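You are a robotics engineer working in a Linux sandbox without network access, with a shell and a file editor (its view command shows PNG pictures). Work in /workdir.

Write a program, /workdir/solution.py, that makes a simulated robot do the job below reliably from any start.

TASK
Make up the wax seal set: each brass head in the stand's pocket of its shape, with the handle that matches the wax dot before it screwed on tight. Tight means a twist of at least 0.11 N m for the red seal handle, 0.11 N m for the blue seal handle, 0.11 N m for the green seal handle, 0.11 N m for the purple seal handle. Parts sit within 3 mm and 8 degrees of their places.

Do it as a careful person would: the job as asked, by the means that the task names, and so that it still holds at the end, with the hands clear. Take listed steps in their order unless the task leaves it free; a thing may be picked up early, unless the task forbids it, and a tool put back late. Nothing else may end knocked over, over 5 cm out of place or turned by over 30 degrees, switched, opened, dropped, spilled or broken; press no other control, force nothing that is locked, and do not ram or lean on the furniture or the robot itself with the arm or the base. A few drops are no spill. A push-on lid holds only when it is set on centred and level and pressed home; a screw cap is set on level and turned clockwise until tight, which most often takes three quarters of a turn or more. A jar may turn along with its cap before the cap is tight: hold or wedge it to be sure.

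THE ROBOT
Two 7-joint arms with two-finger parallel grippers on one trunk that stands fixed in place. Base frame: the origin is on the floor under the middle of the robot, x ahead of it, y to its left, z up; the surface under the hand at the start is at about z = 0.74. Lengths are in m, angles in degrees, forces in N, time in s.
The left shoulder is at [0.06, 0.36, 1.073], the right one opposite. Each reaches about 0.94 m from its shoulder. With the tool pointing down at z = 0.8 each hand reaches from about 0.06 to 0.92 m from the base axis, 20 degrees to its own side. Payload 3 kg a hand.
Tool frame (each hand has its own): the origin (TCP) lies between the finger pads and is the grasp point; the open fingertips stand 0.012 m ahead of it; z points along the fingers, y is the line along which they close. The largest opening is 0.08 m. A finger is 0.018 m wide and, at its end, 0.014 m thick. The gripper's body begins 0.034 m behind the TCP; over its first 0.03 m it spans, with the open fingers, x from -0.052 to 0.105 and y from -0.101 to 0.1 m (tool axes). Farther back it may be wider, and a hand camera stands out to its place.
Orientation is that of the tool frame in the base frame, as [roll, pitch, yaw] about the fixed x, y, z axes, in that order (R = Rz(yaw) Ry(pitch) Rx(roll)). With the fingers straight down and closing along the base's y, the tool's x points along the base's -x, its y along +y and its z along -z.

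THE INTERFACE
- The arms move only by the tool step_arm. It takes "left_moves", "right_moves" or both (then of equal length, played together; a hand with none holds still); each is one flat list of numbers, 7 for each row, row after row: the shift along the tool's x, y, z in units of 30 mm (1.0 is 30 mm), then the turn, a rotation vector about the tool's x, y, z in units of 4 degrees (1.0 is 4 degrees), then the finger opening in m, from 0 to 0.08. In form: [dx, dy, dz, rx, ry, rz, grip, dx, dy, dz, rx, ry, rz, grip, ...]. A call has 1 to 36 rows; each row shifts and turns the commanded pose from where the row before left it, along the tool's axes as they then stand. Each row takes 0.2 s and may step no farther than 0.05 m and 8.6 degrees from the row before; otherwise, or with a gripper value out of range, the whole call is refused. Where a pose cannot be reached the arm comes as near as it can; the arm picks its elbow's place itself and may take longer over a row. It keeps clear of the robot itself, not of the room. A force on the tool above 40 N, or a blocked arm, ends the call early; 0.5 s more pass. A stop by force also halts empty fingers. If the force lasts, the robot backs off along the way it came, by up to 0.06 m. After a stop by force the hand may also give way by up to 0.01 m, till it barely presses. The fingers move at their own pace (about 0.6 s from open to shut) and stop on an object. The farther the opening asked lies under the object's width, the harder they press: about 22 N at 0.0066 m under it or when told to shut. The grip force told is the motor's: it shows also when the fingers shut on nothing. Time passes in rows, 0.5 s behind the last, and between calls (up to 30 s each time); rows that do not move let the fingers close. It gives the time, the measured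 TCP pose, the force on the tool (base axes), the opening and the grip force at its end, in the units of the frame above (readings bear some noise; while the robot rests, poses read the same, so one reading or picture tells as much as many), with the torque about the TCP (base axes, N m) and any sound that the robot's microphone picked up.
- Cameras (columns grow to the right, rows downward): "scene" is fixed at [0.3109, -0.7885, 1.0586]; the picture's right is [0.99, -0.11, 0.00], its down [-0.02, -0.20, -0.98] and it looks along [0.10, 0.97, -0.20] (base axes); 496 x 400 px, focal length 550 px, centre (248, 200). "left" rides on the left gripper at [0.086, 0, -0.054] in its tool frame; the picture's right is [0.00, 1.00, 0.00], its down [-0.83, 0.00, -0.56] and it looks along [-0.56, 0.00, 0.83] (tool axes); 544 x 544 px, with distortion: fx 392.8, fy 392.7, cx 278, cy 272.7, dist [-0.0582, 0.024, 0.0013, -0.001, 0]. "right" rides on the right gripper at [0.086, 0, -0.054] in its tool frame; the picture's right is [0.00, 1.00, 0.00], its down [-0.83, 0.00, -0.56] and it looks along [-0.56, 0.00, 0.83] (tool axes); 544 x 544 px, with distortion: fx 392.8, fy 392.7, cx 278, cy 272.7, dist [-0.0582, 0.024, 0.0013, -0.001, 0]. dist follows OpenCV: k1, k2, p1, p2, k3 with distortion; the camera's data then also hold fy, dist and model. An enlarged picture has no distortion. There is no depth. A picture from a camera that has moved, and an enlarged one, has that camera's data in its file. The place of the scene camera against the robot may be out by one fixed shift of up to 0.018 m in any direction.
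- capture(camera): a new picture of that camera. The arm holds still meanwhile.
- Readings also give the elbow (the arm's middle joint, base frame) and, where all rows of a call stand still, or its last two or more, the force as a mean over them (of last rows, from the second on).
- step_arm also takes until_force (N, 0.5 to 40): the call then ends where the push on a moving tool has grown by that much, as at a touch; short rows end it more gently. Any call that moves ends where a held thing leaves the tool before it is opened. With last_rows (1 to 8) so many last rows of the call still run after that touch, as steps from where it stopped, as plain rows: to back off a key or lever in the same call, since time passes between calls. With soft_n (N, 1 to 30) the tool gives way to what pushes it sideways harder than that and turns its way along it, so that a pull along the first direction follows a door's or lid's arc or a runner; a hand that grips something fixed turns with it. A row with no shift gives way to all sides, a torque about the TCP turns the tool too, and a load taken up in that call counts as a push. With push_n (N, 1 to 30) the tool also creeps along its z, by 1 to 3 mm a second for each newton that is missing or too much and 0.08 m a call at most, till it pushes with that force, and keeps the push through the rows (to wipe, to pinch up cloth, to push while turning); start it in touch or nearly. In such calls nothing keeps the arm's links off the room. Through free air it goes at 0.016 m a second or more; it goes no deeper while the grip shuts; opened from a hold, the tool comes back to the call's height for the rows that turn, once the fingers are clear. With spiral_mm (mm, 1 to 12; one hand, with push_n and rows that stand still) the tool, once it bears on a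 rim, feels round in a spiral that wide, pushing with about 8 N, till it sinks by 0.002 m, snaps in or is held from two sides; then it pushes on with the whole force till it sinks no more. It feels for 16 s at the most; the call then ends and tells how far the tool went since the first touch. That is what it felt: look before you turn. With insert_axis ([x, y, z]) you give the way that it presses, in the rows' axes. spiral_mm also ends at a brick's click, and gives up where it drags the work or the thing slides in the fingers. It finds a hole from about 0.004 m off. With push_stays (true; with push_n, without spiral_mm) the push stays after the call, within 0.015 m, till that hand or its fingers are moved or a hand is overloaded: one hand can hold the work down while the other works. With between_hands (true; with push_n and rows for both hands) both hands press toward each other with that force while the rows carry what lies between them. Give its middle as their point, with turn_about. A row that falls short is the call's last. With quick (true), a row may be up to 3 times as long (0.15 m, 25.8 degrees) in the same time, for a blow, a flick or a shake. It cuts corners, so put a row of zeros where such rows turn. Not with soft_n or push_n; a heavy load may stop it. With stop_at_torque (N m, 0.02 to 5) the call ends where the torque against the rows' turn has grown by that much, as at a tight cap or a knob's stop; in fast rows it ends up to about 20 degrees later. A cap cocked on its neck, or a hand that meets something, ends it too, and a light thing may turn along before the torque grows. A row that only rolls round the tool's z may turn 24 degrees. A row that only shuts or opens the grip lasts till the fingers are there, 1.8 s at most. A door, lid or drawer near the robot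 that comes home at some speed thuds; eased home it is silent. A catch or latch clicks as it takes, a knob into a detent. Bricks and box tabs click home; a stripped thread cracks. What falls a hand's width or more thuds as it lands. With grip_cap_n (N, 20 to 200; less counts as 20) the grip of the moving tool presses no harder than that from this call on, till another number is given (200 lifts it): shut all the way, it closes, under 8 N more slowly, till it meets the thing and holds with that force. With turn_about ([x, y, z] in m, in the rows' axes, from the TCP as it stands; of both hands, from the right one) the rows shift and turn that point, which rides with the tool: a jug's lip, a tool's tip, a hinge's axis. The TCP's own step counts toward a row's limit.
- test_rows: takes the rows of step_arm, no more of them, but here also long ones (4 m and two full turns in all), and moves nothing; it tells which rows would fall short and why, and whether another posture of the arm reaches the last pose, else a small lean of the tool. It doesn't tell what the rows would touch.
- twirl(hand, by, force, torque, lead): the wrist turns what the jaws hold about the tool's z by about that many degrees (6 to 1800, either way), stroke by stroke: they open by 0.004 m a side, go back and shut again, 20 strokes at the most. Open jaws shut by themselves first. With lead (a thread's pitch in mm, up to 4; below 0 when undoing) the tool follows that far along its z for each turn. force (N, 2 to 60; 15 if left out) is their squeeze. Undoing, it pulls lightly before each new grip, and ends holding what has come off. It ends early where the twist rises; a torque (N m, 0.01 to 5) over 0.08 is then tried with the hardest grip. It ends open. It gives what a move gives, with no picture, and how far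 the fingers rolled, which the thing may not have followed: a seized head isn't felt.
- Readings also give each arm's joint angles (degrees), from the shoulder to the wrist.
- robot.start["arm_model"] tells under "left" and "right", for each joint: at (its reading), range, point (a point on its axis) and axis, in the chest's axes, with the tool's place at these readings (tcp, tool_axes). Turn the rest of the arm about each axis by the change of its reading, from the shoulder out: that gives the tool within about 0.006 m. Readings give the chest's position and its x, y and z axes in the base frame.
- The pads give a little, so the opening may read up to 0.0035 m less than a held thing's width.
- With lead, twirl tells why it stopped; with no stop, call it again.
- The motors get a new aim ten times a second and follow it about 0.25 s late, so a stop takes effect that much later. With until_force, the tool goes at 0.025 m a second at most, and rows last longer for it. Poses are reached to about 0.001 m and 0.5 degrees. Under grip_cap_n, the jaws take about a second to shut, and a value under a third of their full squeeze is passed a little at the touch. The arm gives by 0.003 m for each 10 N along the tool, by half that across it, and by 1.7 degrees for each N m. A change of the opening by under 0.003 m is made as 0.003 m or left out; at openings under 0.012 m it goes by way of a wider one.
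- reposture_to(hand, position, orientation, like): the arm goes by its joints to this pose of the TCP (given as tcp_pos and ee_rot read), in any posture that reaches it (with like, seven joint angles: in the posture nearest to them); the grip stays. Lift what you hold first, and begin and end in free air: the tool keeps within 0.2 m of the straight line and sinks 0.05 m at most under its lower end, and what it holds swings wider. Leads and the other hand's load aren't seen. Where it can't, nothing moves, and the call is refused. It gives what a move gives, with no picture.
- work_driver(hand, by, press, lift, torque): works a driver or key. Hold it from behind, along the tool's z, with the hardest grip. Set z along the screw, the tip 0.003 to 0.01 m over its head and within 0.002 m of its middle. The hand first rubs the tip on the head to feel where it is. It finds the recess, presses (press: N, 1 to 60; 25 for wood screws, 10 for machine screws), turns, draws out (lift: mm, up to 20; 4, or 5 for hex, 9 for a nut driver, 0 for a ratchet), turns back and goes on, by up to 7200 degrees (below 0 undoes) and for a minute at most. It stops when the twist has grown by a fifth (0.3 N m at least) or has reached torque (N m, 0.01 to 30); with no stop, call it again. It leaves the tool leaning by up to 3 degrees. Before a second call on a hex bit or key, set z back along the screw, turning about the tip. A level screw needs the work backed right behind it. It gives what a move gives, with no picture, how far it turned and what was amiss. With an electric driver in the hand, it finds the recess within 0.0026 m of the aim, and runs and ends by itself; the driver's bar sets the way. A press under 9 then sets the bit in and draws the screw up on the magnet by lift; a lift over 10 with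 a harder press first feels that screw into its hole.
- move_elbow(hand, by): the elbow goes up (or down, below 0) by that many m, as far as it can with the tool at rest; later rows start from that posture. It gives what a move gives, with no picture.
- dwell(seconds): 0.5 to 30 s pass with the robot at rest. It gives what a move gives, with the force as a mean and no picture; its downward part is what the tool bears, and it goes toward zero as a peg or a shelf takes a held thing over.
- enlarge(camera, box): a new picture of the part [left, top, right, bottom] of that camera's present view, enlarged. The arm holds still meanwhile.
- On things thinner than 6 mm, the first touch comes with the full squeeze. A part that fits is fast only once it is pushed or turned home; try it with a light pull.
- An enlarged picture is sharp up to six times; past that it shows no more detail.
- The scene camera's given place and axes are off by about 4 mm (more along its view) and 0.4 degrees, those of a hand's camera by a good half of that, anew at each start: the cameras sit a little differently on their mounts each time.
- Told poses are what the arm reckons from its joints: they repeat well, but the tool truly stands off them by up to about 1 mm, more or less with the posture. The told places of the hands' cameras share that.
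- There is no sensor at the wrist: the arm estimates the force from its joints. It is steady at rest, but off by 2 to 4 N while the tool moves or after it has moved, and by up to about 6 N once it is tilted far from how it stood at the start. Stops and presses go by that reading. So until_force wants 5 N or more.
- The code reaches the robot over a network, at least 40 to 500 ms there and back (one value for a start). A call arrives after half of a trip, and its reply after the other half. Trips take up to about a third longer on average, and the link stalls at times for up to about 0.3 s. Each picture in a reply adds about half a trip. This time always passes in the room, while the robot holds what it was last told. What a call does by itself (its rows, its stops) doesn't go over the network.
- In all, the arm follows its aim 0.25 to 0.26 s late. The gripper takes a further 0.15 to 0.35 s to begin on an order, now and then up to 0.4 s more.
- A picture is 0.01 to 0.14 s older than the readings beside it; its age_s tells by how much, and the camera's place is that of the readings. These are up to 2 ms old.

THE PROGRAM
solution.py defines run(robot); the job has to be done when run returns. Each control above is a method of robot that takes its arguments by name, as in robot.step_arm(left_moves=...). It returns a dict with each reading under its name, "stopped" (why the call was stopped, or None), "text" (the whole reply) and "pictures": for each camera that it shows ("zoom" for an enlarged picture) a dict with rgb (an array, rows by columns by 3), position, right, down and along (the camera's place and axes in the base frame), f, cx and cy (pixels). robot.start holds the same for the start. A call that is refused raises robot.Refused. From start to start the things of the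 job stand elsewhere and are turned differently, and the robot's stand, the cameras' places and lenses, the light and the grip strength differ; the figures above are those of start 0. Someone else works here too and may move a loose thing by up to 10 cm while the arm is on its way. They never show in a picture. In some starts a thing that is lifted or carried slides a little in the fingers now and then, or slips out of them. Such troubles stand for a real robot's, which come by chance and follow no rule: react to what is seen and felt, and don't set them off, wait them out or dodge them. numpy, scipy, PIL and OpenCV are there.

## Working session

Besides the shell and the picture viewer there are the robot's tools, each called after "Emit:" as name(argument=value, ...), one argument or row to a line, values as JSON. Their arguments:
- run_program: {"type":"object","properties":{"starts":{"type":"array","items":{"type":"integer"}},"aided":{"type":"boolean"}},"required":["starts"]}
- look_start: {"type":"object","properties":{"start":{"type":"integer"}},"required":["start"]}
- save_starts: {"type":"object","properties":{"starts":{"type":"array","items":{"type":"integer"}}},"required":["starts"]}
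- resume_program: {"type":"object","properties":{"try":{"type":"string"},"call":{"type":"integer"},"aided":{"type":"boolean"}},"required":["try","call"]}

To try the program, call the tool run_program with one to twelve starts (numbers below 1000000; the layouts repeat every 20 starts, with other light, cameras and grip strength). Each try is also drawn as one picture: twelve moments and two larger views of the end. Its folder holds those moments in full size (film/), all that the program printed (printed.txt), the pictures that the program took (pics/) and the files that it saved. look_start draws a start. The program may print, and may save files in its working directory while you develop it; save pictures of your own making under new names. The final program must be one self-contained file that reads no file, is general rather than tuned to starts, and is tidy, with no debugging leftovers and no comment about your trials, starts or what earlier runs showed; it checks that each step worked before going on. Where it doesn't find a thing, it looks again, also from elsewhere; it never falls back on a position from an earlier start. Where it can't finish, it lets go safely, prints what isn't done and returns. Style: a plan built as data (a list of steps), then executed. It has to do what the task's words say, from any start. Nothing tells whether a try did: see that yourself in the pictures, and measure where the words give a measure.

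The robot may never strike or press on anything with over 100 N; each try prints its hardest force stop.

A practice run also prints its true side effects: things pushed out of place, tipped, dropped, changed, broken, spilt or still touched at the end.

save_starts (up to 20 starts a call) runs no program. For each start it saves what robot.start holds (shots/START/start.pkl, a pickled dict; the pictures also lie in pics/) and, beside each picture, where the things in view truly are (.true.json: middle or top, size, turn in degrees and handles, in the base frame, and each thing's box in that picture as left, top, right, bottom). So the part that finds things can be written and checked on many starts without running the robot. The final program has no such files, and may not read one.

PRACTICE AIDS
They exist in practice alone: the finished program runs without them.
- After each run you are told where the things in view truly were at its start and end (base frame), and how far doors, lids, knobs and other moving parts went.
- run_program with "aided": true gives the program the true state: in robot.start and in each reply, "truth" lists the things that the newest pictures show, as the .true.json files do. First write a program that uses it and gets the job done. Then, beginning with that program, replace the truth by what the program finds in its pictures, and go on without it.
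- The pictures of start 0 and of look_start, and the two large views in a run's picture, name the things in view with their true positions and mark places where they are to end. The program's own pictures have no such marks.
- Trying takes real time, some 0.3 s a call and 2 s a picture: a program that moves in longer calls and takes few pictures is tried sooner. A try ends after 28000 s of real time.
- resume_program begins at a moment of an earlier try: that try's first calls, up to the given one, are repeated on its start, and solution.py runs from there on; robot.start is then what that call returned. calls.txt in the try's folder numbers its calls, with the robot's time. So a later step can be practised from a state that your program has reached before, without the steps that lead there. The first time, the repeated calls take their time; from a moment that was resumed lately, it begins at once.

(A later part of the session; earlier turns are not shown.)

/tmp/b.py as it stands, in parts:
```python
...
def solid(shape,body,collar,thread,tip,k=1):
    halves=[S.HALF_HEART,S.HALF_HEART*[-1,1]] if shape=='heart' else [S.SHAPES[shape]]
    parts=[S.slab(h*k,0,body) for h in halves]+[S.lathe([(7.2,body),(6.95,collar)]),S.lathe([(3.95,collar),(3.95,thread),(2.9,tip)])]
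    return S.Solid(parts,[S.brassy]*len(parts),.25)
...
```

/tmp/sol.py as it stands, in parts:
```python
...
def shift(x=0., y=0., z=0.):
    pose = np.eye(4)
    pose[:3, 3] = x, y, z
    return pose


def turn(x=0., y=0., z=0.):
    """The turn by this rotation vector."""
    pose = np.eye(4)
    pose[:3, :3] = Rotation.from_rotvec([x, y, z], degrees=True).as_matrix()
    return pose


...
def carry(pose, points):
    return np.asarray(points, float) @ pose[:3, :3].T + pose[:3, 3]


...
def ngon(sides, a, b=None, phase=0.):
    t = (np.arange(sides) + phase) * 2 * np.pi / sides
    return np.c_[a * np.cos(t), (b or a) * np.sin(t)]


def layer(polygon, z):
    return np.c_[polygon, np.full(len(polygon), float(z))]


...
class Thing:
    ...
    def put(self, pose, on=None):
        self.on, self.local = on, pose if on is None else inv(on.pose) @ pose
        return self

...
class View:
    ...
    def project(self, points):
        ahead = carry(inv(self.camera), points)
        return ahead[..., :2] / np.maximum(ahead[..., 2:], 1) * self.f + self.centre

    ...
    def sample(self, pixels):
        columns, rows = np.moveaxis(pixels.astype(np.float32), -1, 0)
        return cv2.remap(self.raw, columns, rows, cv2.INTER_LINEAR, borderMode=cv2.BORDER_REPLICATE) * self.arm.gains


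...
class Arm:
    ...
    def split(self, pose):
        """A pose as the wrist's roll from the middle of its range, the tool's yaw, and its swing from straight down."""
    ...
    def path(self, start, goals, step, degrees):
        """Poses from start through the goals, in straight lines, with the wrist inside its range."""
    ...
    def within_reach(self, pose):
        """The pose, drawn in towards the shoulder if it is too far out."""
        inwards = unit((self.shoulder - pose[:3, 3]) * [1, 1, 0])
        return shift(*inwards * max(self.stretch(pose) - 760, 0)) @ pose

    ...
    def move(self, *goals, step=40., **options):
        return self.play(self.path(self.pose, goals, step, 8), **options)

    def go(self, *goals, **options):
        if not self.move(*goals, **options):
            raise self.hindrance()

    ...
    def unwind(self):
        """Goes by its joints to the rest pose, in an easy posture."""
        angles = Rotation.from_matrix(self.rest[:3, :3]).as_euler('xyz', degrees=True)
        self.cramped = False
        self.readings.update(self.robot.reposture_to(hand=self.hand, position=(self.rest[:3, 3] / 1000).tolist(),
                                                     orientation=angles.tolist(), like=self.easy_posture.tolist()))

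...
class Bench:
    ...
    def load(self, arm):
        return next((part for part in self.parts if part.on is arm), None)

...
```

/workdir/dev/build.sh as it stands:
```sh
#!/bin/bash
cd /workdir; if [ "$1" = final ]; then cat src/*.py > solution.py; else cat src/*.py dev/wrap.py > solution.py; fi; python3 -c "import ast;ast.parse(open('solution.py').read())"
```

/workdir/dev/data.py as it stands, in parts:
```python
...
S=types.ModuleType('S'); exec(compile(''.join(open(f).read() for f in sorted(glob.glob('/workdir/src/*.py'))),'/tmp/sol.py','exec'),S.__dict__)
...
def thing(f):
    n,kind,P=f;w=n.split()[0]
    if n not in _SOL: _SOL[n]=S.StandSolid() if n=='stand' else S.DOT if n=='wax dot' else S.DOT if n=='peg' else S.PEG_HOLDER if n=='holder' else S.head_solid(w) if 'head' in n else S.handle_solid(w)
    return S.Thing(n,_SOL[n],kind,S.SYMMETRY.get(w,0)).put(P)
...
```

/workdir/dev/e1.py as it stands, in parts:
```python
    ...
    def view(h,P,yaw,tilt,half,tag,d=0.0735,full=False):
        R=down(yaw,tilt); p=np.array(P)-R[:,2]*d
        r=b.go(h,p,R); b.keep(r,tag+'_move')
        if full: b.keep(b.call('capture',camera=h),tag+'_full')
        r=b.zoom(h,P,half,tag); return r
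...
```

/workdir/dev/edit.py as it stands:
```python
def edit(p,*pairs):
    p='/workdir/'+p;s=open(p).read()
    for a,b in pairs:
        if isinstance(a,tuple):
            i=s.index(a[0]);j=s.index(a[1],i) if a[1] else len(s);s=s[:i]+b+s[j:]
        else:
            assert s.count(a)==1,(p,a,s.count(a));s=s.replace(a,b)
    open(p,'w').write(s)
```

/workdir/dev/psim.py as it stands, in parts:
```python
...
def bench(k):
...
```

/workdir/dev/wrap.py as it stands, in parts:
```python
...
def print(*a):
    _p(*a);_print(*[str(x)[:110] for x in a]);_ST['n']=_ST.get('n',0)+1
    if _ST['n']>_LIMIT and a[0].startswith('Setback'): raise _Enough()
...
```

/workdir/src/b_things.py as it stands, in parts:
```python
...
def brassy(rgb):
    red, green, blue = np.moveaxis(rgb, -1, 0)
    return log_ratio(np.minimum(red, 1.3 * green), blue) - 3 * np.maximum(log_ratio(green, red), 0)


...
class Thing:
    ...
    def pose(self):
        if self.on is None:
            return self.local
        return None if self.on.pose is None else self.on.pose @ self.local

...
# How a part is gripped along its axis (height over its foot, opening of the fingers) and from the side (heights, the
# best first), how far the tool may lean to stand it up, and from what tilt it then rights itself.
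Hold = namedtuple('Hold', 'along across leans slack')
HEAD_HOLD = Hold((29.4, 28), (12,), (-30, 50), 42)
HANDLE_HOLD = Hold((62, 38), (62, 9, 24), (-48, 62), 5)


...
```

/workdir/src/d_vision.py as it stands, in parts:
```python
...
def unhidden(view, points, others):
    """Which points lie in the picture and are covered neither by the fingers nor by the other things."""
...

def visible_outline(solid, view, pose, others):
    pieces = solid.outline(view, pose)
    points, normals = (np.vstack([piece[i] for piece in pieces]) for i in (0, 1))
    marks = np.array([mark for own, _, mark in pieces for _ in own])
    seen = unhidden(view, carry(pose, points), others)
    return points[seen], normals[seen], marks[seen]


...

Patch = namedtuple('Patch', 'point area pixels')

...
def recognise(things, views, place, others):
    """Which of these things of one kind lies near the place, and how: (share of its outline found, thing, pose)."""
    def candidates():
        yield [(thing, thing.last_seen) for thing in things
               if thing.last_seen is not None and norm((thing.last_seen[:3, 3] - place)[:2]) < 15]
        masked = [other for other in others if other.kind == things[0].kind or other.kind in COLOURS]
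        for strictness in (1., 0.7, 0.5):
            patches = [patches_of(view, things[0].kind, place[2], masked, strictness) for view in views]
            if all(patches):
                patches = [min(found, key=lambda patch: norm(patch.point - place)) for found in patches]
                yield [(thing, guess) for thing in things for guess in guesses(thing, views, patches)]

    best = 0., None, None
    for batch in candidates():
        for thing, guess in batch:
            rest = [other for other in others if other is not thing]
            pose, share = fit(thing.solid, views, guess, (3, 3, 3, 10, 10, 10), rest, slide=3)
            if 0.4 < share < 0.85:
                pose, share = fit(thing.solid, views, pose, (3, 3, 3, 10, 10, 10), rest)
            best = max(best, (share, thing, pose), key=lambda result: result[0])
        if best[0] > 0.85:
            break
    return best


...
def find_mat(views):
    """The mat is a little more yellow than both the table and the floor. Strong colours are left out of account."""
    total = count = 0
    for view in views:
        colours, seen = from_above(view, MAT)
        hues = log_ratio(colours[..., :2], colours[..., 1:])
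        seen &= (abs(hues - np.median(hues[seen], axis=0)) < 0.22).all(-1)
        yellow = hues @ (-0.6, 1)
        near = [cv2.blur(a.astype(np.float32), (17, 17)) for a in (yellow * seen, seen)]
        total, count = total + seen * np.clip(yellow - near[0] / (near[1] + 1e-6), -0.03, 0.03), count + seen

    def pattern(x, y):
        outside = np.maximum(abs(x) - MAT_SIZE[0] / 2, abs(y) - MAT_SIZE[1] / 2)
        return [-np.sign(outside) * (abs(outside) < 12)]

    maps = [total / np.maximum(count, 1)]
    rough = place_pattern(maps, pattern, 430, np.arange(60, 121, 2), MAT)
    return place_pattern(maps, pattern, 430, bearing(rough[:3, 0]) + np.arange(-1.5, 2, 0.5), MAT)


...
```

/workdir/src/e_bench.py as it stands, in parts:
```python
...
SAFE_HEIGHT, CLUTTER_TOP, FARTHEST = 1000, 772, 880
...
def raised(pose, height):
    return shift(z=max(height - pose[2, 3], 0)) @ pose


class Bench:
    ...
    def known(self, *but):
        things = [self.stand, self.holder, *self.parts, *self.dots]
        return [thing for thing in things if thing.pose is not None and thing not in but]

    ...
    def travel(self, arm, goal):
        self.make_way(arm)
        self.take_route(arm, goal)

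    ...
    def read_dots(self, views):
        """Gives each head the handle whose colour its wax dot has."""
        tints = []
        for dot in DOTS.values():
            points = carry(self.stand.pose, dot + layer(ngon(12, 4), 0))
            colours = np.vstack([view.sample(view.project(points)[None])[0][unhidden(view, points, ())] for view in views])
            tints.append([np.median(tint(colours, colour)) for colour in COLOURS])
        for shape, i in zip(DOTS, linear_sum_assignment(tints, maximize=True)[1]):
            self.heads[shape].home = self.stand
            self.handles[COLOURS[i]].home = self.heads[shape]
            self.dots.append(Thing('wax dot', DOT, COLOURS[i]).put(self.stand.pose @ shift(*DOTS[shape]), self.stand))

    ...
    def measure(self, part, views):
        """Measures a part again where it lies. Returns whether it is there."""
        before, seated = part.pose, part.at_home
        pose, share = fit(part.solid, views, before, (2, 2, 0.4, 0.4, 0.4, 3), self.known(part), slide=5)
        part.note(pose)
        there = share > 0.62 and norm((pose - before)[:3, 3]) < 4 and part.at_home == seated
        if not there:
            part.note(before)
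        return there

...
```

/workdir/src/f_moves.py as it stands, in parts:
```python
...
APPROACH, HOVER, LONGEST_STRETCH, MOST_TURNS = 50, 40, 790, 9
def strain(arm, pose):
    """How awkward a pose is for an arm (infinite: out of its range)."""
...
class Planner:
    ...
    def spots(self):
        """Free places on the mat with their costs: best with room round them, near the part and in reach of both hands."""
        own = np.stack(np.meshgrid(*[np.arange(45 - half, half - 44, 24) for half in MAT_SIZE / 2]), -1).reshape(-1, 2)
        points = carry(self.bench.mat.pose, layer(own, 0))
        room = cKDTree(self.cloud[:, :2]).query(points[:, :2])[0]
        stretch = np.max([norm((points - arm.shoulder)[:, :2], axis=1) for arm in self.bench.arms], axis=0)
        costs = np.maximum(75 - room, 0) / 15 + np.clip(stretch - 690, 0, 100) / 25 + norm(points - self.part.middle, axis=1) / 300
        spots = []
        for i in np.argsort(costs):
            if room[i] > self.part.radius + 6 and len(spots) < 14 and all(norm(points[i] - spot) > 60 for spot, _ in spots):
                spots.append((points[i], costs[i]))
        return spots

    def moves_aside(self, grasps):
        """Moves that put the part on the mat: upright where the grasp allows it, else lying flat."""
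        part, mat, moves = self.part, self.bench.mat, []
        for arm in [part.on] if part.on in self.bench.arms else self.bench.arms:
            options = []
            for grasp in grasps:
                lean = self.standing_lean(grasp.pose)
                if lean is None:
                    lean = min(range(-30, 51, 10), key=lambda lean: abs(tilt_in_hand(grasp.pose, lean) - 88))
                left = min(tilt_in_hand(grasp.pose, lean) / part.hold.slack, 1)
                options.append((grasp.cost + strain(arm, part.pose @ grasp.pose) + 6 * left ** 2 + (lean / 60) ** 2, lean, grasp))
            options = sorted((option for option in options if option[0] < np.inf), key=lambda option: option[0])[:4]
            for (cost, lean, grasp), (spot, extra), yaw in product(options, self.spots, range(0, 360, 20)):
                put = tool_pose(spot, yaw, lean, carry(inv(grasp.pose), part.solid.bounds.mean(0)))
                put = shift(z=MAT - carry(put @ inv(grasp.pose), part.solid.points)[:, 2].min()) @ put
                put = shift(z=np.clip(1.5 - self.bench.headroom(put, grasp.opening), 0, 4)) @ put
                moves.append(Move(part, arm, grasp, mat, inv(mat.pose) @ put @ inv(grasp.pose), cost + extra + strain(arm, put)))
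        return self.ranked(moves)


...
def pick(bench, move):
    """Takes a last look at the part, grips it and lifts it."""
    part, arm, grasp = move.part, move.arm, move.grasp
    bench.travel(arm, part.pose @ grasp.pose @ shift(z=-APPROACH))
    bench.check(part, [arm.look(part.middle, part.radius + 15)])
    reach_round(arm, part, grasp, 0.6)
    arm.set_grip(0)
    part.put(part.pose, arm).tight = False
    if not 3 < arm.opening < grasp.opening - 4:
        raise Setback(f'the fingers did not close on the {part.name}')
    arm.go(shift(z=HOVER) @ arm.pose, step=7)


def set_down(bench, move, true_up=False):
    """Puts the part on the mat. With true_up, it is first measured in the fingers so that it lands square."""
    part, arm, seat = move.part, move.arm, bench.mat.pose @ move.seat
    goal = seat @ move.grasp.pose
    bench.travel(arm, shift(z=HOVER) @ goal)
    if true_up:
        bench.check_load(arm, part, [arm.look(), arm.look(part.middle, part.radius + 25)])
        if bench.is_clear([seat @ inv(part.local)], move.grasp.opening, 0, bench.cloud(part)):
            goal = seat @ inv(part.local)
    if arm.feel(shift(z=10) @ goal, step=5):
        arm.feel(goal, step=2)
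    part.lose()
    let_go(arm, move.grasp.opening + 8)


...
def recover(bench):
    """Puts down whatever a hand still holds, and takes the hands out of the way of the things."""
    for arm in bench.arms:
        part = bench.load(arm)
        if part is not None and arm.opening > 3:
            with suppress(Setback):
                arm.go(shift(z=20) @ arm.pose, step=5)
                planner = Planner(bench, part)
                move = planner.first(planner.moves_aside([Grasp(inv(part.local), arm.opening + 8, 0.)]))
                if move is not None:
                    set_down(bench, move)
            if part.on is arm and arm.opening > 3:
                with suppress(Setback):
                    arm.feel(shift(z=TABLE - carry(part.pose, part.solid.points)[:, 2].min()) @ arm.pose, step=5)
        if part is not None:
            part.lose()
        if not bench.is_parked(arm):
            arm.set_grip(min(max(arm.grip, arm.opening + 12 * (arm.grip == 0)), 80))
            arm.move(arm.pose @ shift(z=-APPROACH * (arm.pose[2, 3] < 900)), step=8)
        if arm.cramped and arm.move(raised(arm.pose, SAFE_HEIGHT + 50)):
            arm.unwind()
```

View /workdir/v/a.png

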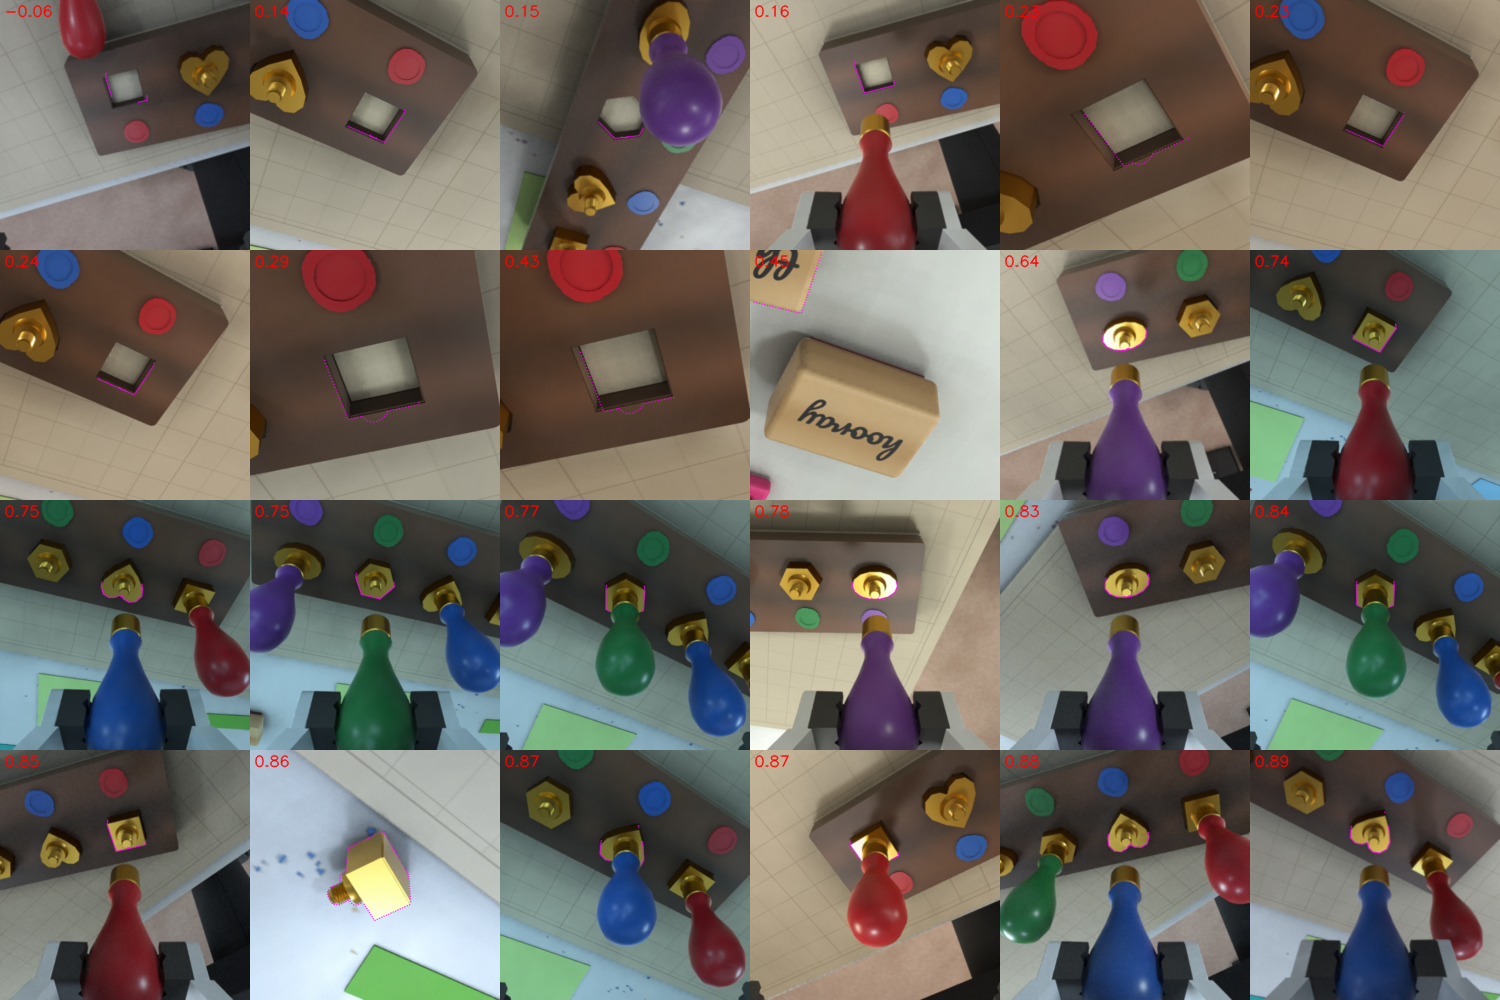

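```bash
cd /workdir && export OMP_NUM_THREADS=1; (cd dev; timeout 500 python3 psim.py plain > /tmp/p0.txt 2>&1 &) ; sleep 3; python3 - <<'E'
import sys;sys.path.insert(0,'dev')
from edit import edit
edit('src/d_vision.py',
("Patch = namedtuple(",'''def is_mistaken(thing, pose, views, others):
    """Whether there is no brass where a head is taken to be: its outline also fits an empty pocket."""
    if thing.kind != 'brass':
        return False
    points = carry(pose, 0.85 * thing.solid.skin + 0.15 * thing.solid.bounds.mean(0))
    colours = colours_at(points, views, others)
    return (brassy(colours) > 0.65).sum() <= len(colours) / 5


Patch = namedtuple('''),
("def visible_outline(",'''def colours_at(points, views, others):
    return np.vstack([view.sample(view.project(points)[None])[0][unhidden(view, points, others)] for view in views])


def visible_outline('''),
("""            best = max(best, (share, thing, pose), key=lambda result: result[0])
""","""            if share > best[0] and not is_mistaken(thing, pose, views, rest):
                best = share, thing, pose
"""))
edit('src/e_bench.py',
("""            points = carry(self.stand.pose, dot + layer(ngon(12, 4), 0))
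            colours = np.vstack([view.sample(view.project(points)[None])[0][unhidden(view, points, ())] for view in views])
""","""            colours = colours_at(carry(self.stand.pose, dot + layer(ngon(12, 4), 0)), views, ())
"""),
("""        there = share > 0.62 and norm((pose - before)[:3, 3]) < 4 and part.at_home == seated
""","""        there = (share > 0.62 and norm((pose - before)[:3, 3]) < 4 and part.at_home == seated
                 and not is_mistaken(part, pose, views, self.known(part)))
"""))
edit('src/b_things.py',
("""# best first), how far the tool may lean to stand it up, and from what tilt it then rights itself.
Hold = namedtuple('Hold', 'along across leans slack')
HEAD_HOLD = Hold((29.4, 28), (12,), (-30, 50), 42)
HANDLE_HOLD = Hold((62, 38), (62, 9, 24), (-48, 62), 5)
""","""# best first), how high it is lifted, how far the tool may lean to stand it up, and from what tilt it rights itself.
Hold = namedtuple('Hold', 'along across lift leans slack')
HEAD_HOLD = Hold((29.4, 28), (12,), 24, (-30, 50), 42)
HANDLE_HOLD = Hold((62, 38), (62, 9, 24), 40, (-48, 62), 5)
"""))
edit('src/f_moves.py',
('''        """Free places on the mat with their costs: best with room round them, near the part and in reach of both hands."""
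''','''        """Free places on the mat with their costs. The best have room round them, are well back from the table's
        edge, lie near the part and are in reach of both hands."""
'''),
("""        costs = np.maximum(75 - room, 0) / 15 + np.clip(stretch - 690, 0, 100) / 25 + norm(points - self.part.middle, axis=1) / 300
""","""        costs = (np.maximum(75 - room, 0) / 15 + np.maximum(own[:, 1] + 15, 0) / 15
                 + norm(points - self.part.middle, axis=1) / 300 + np.clip(stretch - 720, 0, 100) / 40)
"""),
("""                options.append((grasp.cost + strain(arm, part.pose @ grasp.pose) + 6 * left ** 2 + (lean / 60) ** 2, lean, grasp))
""","""                taking = 0 if part.on is arm else grasp.cost + strain(arm, part.pose @ grasp.pose)
                options.append((taking + 6 * left ** 2 + (lean / 60) ** 2, lean, grasp))
"""),
("    arm.go(shift(z=HOVER) @ arm.pose, step=7)","    arm.go(shift(z=part.hold.lift) @ arm.pose, step=7)"),
("    bench.travel(arm, shift(z=HOVER) @ goal)\n    if true_up","    bench.travel(arm, shift(z=part.hold.lift) @ goal)\n    if true_up"),
("""        if arm.cramped and arm.move(raised(arm.pose, SAFE_HEIGHT + 50)):
            arm.unwind()
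""","""        if arm.cramped:
            arm.move(arm.within_reach(raised(arm.pose, SAFE_HEIGHT)))
            if arm.pose[2, 3] > SAFE_HEIGHT - 60:
                arm.unwind()
"""))
E
cd dev; cat psim.py | head -70; timeout 500 python3 psim.py plain > /tmp/p1.txt 2>&1; sleep 5; tail -22 /tmp/p0.txt | cut -c1-200; tail -22 /tmp/p1.txt | cut -c1-200
```

```text
"""Planning-only simulation: parts are teleported."""
from data import *
from maps import truth
import time
from scipy.spatial import ConvexHull
class Fake:
    class Refused(Exception): pass
    def __init__(s,k): s.start=pickle.load(open(f'/workdir/shots/{k}/start.pkl','rb'));s.n=0
    def test_rows(s,**k): s.n+=1;return {'text':''}
def bench(k):
    T=truth(k);rb=Fake(k);b=S.Bench(rb);b.make_way=lambda a:None
    def P(n,z): t=T[n];return S.shift(*np.array(t['centre'][:2])*1e3,z)@S.turn(z=t['yaw'])
    H=P('handle peg holder',749)
    b.mat.put(P('beige project mat',749) if 'beige project mat' in T else H@S.shift(-235))
    b.stand.put(P('wax seal stand',775))
    for (sh,h),(c,n) in zip(b.heads.items(),b.handles.items()):
        h.home=b.stand;n.home=h;t=T[sh+' seal head'];out=b.mat.pose[:3,1]*np.sign(b.mat.pose[0,1])
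        h.put(S.shift(*np.array(t['centre'])*1e3)@S.turn(*np.cross(S.UP,out)*t['tilt'])@S.turn(z=t['yaw']*(t['tilt']<80)+S.bearing(out)*(t['tilt']>80))@S.shift(z=-15))
        n.put(P(c+' seal handle',761));b.note_holder()
    return b
def rests(part):
    """Stable attitudes (rotation only) of a part."""
    pts=part.solid.points;cg=np.array([0,0,9.5 if part.symmetry else 30.]);H=ConvexHull(pts);out=[]
    for e in np.unique(H.equations.round(4),axis=0):
        R=S.turn(*S.swing(e[:3],-S.UP)) if e[2]<.999 else S.turn(180);q=S.carry(R,pts);f=q[q[:,2]<q[:,2].min()+.05,:2]
        if len(f)>2 and S.beyond(f[S.hull(f)],S.carry(R,cg)[None,:2])[0]<(-.3 if part.symmetry else 0) and S.tilt(R)<170: out.append(R)
    return out
def settle(b,part,P):
    R=min(rests(part),key=lambda R:S.angle(S.inv(R)[:3,2],S.inv(P)[:3,2])-(12 if S.tilt(R)<1 and part.symmetry else 0))
    m=S.carry(P,part.solid.bounds.mean(0));Q=S.shift(*m)@S.turn(*S.swing(P[:3,:3]@S.inv(R)[:3,2],S.UP))@S.shift(*-m)@P
    return S.shift(z=749-S.carry(Q,part.solid.points)[:,2].min())@Q
def bring(b,part,log):
    for i in range(6):
        P=part.pose
        m=S.Planner(b,part).choose()
        if m is None: log.append('STUCK');part.note(part.home.pose@part.seat);return 99
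        k=part.pose@m.grasp.pose;u=m.support.pose@m.seat@m.grasp.pose
        log.append('%s%d/%d'%(m.arm.hand[0],m.arm.stretch(k),m.arm.stretch(u))+('' if m.support is not b.mat else '[%d>%d l%d,%d]'%(S.tilt(P),S.tilt(b.mat.pose@m.seat),np.sign(k[2,0])*round(180-S.tilt(k)),np.sign(u[2,0])*round(180-S.tilt(u)))))
        if m.support is not b.mat: part.note(m.support.pose@m.seat@S.shift(z=-part.travel));return i+1
        part.note(settle(b,part,b.mat.pose@m.seat))
    part.note(part.home.pose@part.seat);return 9
def drop(b,part,rng):
    a,c=part.middle,(part.home.pose@part.seat)[:3,3];R=[r for r in rests(part) if S.tilt(r)>10]
    from scipy.spatial import cKDTree
    tree=cKDTree(b.cloud(part))
    while True:
        p=a+(c-a)*rng.random()+rng.normal(0,35,3);Q=S.turn(z=rng.uniform(0,360))@R[rng.integers(len(R))]@S.shift(*-part.solid.bounds.mean(0));Q=S.shift(*p[:2])@Q
        q=S.carry(Q,part.solid.skin);o=b.off_mat(q);z=749 if o.max()<3 else 740 if o.min()>0 and p[0]>b.mat.pose[0,3] else None
        for t,half,top in((b.stand,[117,40],775),(b.holder,[60,60],761)):
            if (abs(S.carry(S.inv(t.pose),p)[:2])-half).max()<-8: z=top
        if z is None: continue
        Q=S.shift(z=z-q[:,2].min())@Q;q=S.carry(Q,part.solid.skin);cl=b.cloud(part);d=cKDTree(cl[cl[:,2]>z+1]).query(q)[0].min()
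        if d>2 and (z==775 or (abs(S.carry(S.inv(b.stand.pose),q)[:,:2])-[117.5,40]).max(1).min()>0): part.put(Q);return d
if __name__=='__main__':
    mode=sys.argv[1];rng=np.random.default_rng(int(sys.argv[2]) if len(sys.argv)>2 else 0);N={'head':[],'handle':[]};t00=time.time()
    for k in range(20):
        b=bench(k);line=[];t0=time.time()
        for st in S.make_plan(b):
            if st.action is not S.bring_home: continue
            log=[];p=st.part
            if mode=='drop':
                if rng.random()>(.25 if p.symmetry else .5): p.note(p.home.pose@p.seat@S.shift(z=-p.travel));continue
                d=drop(b,p,rng);log.append('d%.0f t%.0f'%(d,S.tilt(p.pose)))
            n=bring(b,p,log);N[p.name.split()[1]].append(n)
            if n>(1 if mode=='plain' else 3): line.append(p.name[:3]+':'+' '.join(log))
        if line: print(k,' | '.join(line),'%.0fs'%(time.time()-t0))
    for a in N: print(a,dict(zip(*[x.tolist() for x in np.unique(N[a],return_counts=True)])))
    print('%.0fs'%(time.time()-t00))
0 squ:l693/513[90>30 l-10,50] l502/540 | hex:l725/480[90>30 l-10,50] l449/589 2s
5 hex:l679/463[46>0 l20,-26] r678/476 2s
6 hea:l694/476[30>0 l0,-30] l508/625 2s
11 hex:l687/588[27>17 l-20,-30] l670/618 | squ:l691/524[36>16 l-10,-30] l575/720 | gre:r617/669[0>0 l0,0] l679/614 3s
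17 hea:l699/670[26>0 l0,-26] r691/579 2s
head {1: 73, 2: 7}
handle {1: 79, 2: 1}
35s
0 squ:l693/567[90>30 l-10,50] l495/540 | hex:l725/454[90>30 l-10,50] l439/589 2s
5 hex:r650/687[46>6 l10,50] l434/579 2s
6 hea:l694/476[30>0 l0,-30] l508/625 2s
11 hex:l687/525[27>17 l-20,-30] l618/618 | squ:l691/525[36>16 l-10,-30] l618/720 | gre:r617/650[0>0 l0,0] l658/614 3s
17 hea:l699/490[26>0 l0,-26] l490/600 2s
head {1: 73, 2: 7}
handle {1: 79, 2: 1}
35s
```

```bash
cd /workdir && export OMP_NUM_THREADS=1; python3 - <<'E'
import sys;sys.path.insert(0,'dev')
from edit import edit
edit('src/d_vision.py',('''    """The mat is a little more yellow than both the table and the floor. Strong colours are left out of account."""
''','''    """The mat is a little more yellow than both the table and the floor. Its y axis points to the table's edge."""
'''))
edit('dev/psim.py',("else H@S.shift(-235))","else H@S.shift(-235));b.mat.put(b.mat.pose@S.turn(z=180))"),("'[%d>%d l%d,%d]'%(","'[e%d %d>%d l%d,%d]'%(117-m.seat[1,3],"))
E
cd dev; timeout 550 python3 psim.py plain > /tmp/p0.txt 2>&1 & timeout 550 python3 psim.py drop 1 > /tmp/p1.txt 2>&1; wait; tail -22 /tmp/p0.txt | cut -c1-200; tail -22 /tmp/p1.txt | cut -c1-250
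```

```text
0 squ:l693/659[e192 90>30 l-10,50] l605/540 | hex:l725/629[e186 90>30 l-10,50] l605/589 2s
5 hex:l679/463[e189 46>0 l20,-26] l529/579 2s
6 hea:l694/641[e189 30>0 l0,-30] l696/625 2s
11 hex:l687/584[e137 27>17 l-20,-30] l679/618 | squ:l691/584[e138 36>16 l-10,-30] l679/720 | gre:r617/693[e141 0>0 l0,0] l697/614 3s
17 hea:l699/696[e189 26>0 l0,-26] r656/579 2s
head {1: 73, 2: 7}
handle {1: 79, 2: 1}
33s
6 gre:d7 t85 STUCK 15s
16 red:d3 t85 STUCK 5s
head {2: 11, 3: 12}
handle {2: 15, 3: 28, 99: 2}
136s
```

```bash
cd /workdir; python3 - <<'E'
import pickle,glob,collections,re
C=collections.Counter()
for d in sorted(glob.glob('runs/021*')):
    L=pickle.load(open(d+'/log.pkl','rb'))
    for n,k,r in L[1:]:
        if isinstance(r,str): C['REF '+r[:80]]+=1;continue
        for l in r['text'].split('\n'):
            if not l.startswith(('left_','right_','time','chest')): C[n+' '+re.sub(r'-?[\d.]+','#',l)[:150]]+=1
for k,v in C.most_common(): print(v,k)
E
dev/build.sh
```

```text
2196 step_arm left joints allow a turn about the tool's z of: [#, #]
1848 step_arm right joints allow a turn about the tool's z of: [#, #]
1149 enlarge # times; it has an f, cx and cy of its own
216 test_rows every row is in reach
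176 twirl fingers rolled: #
176 twirl strokes: #
63 twirl stopped: the twist at the wrist rose to the torque asked for
14 step_arm stopped in row # (left hand): the force on the tool changed by as much as was asked; the commanded pose now lies on the row's line, as far along as th
4 step_arm stopped in row # (right hand): the force on the tool changed by as much as was asked; the commanded pose now lies on the row's line, as far along as t
3 step_arm stopped in row # (right hand): the held thing left the tool; the commanded pose is now the measured one
1 test_rows left hand would fall short: row #, #, # (row #: the arm would meet the robot's body; short by # m and # degrees; another posture of the arm reaches th
1 step_arm stopped in row # (left hand): the held thing left the tool; the commanded pose is now the measured one
1 step_arm heard: thud
```

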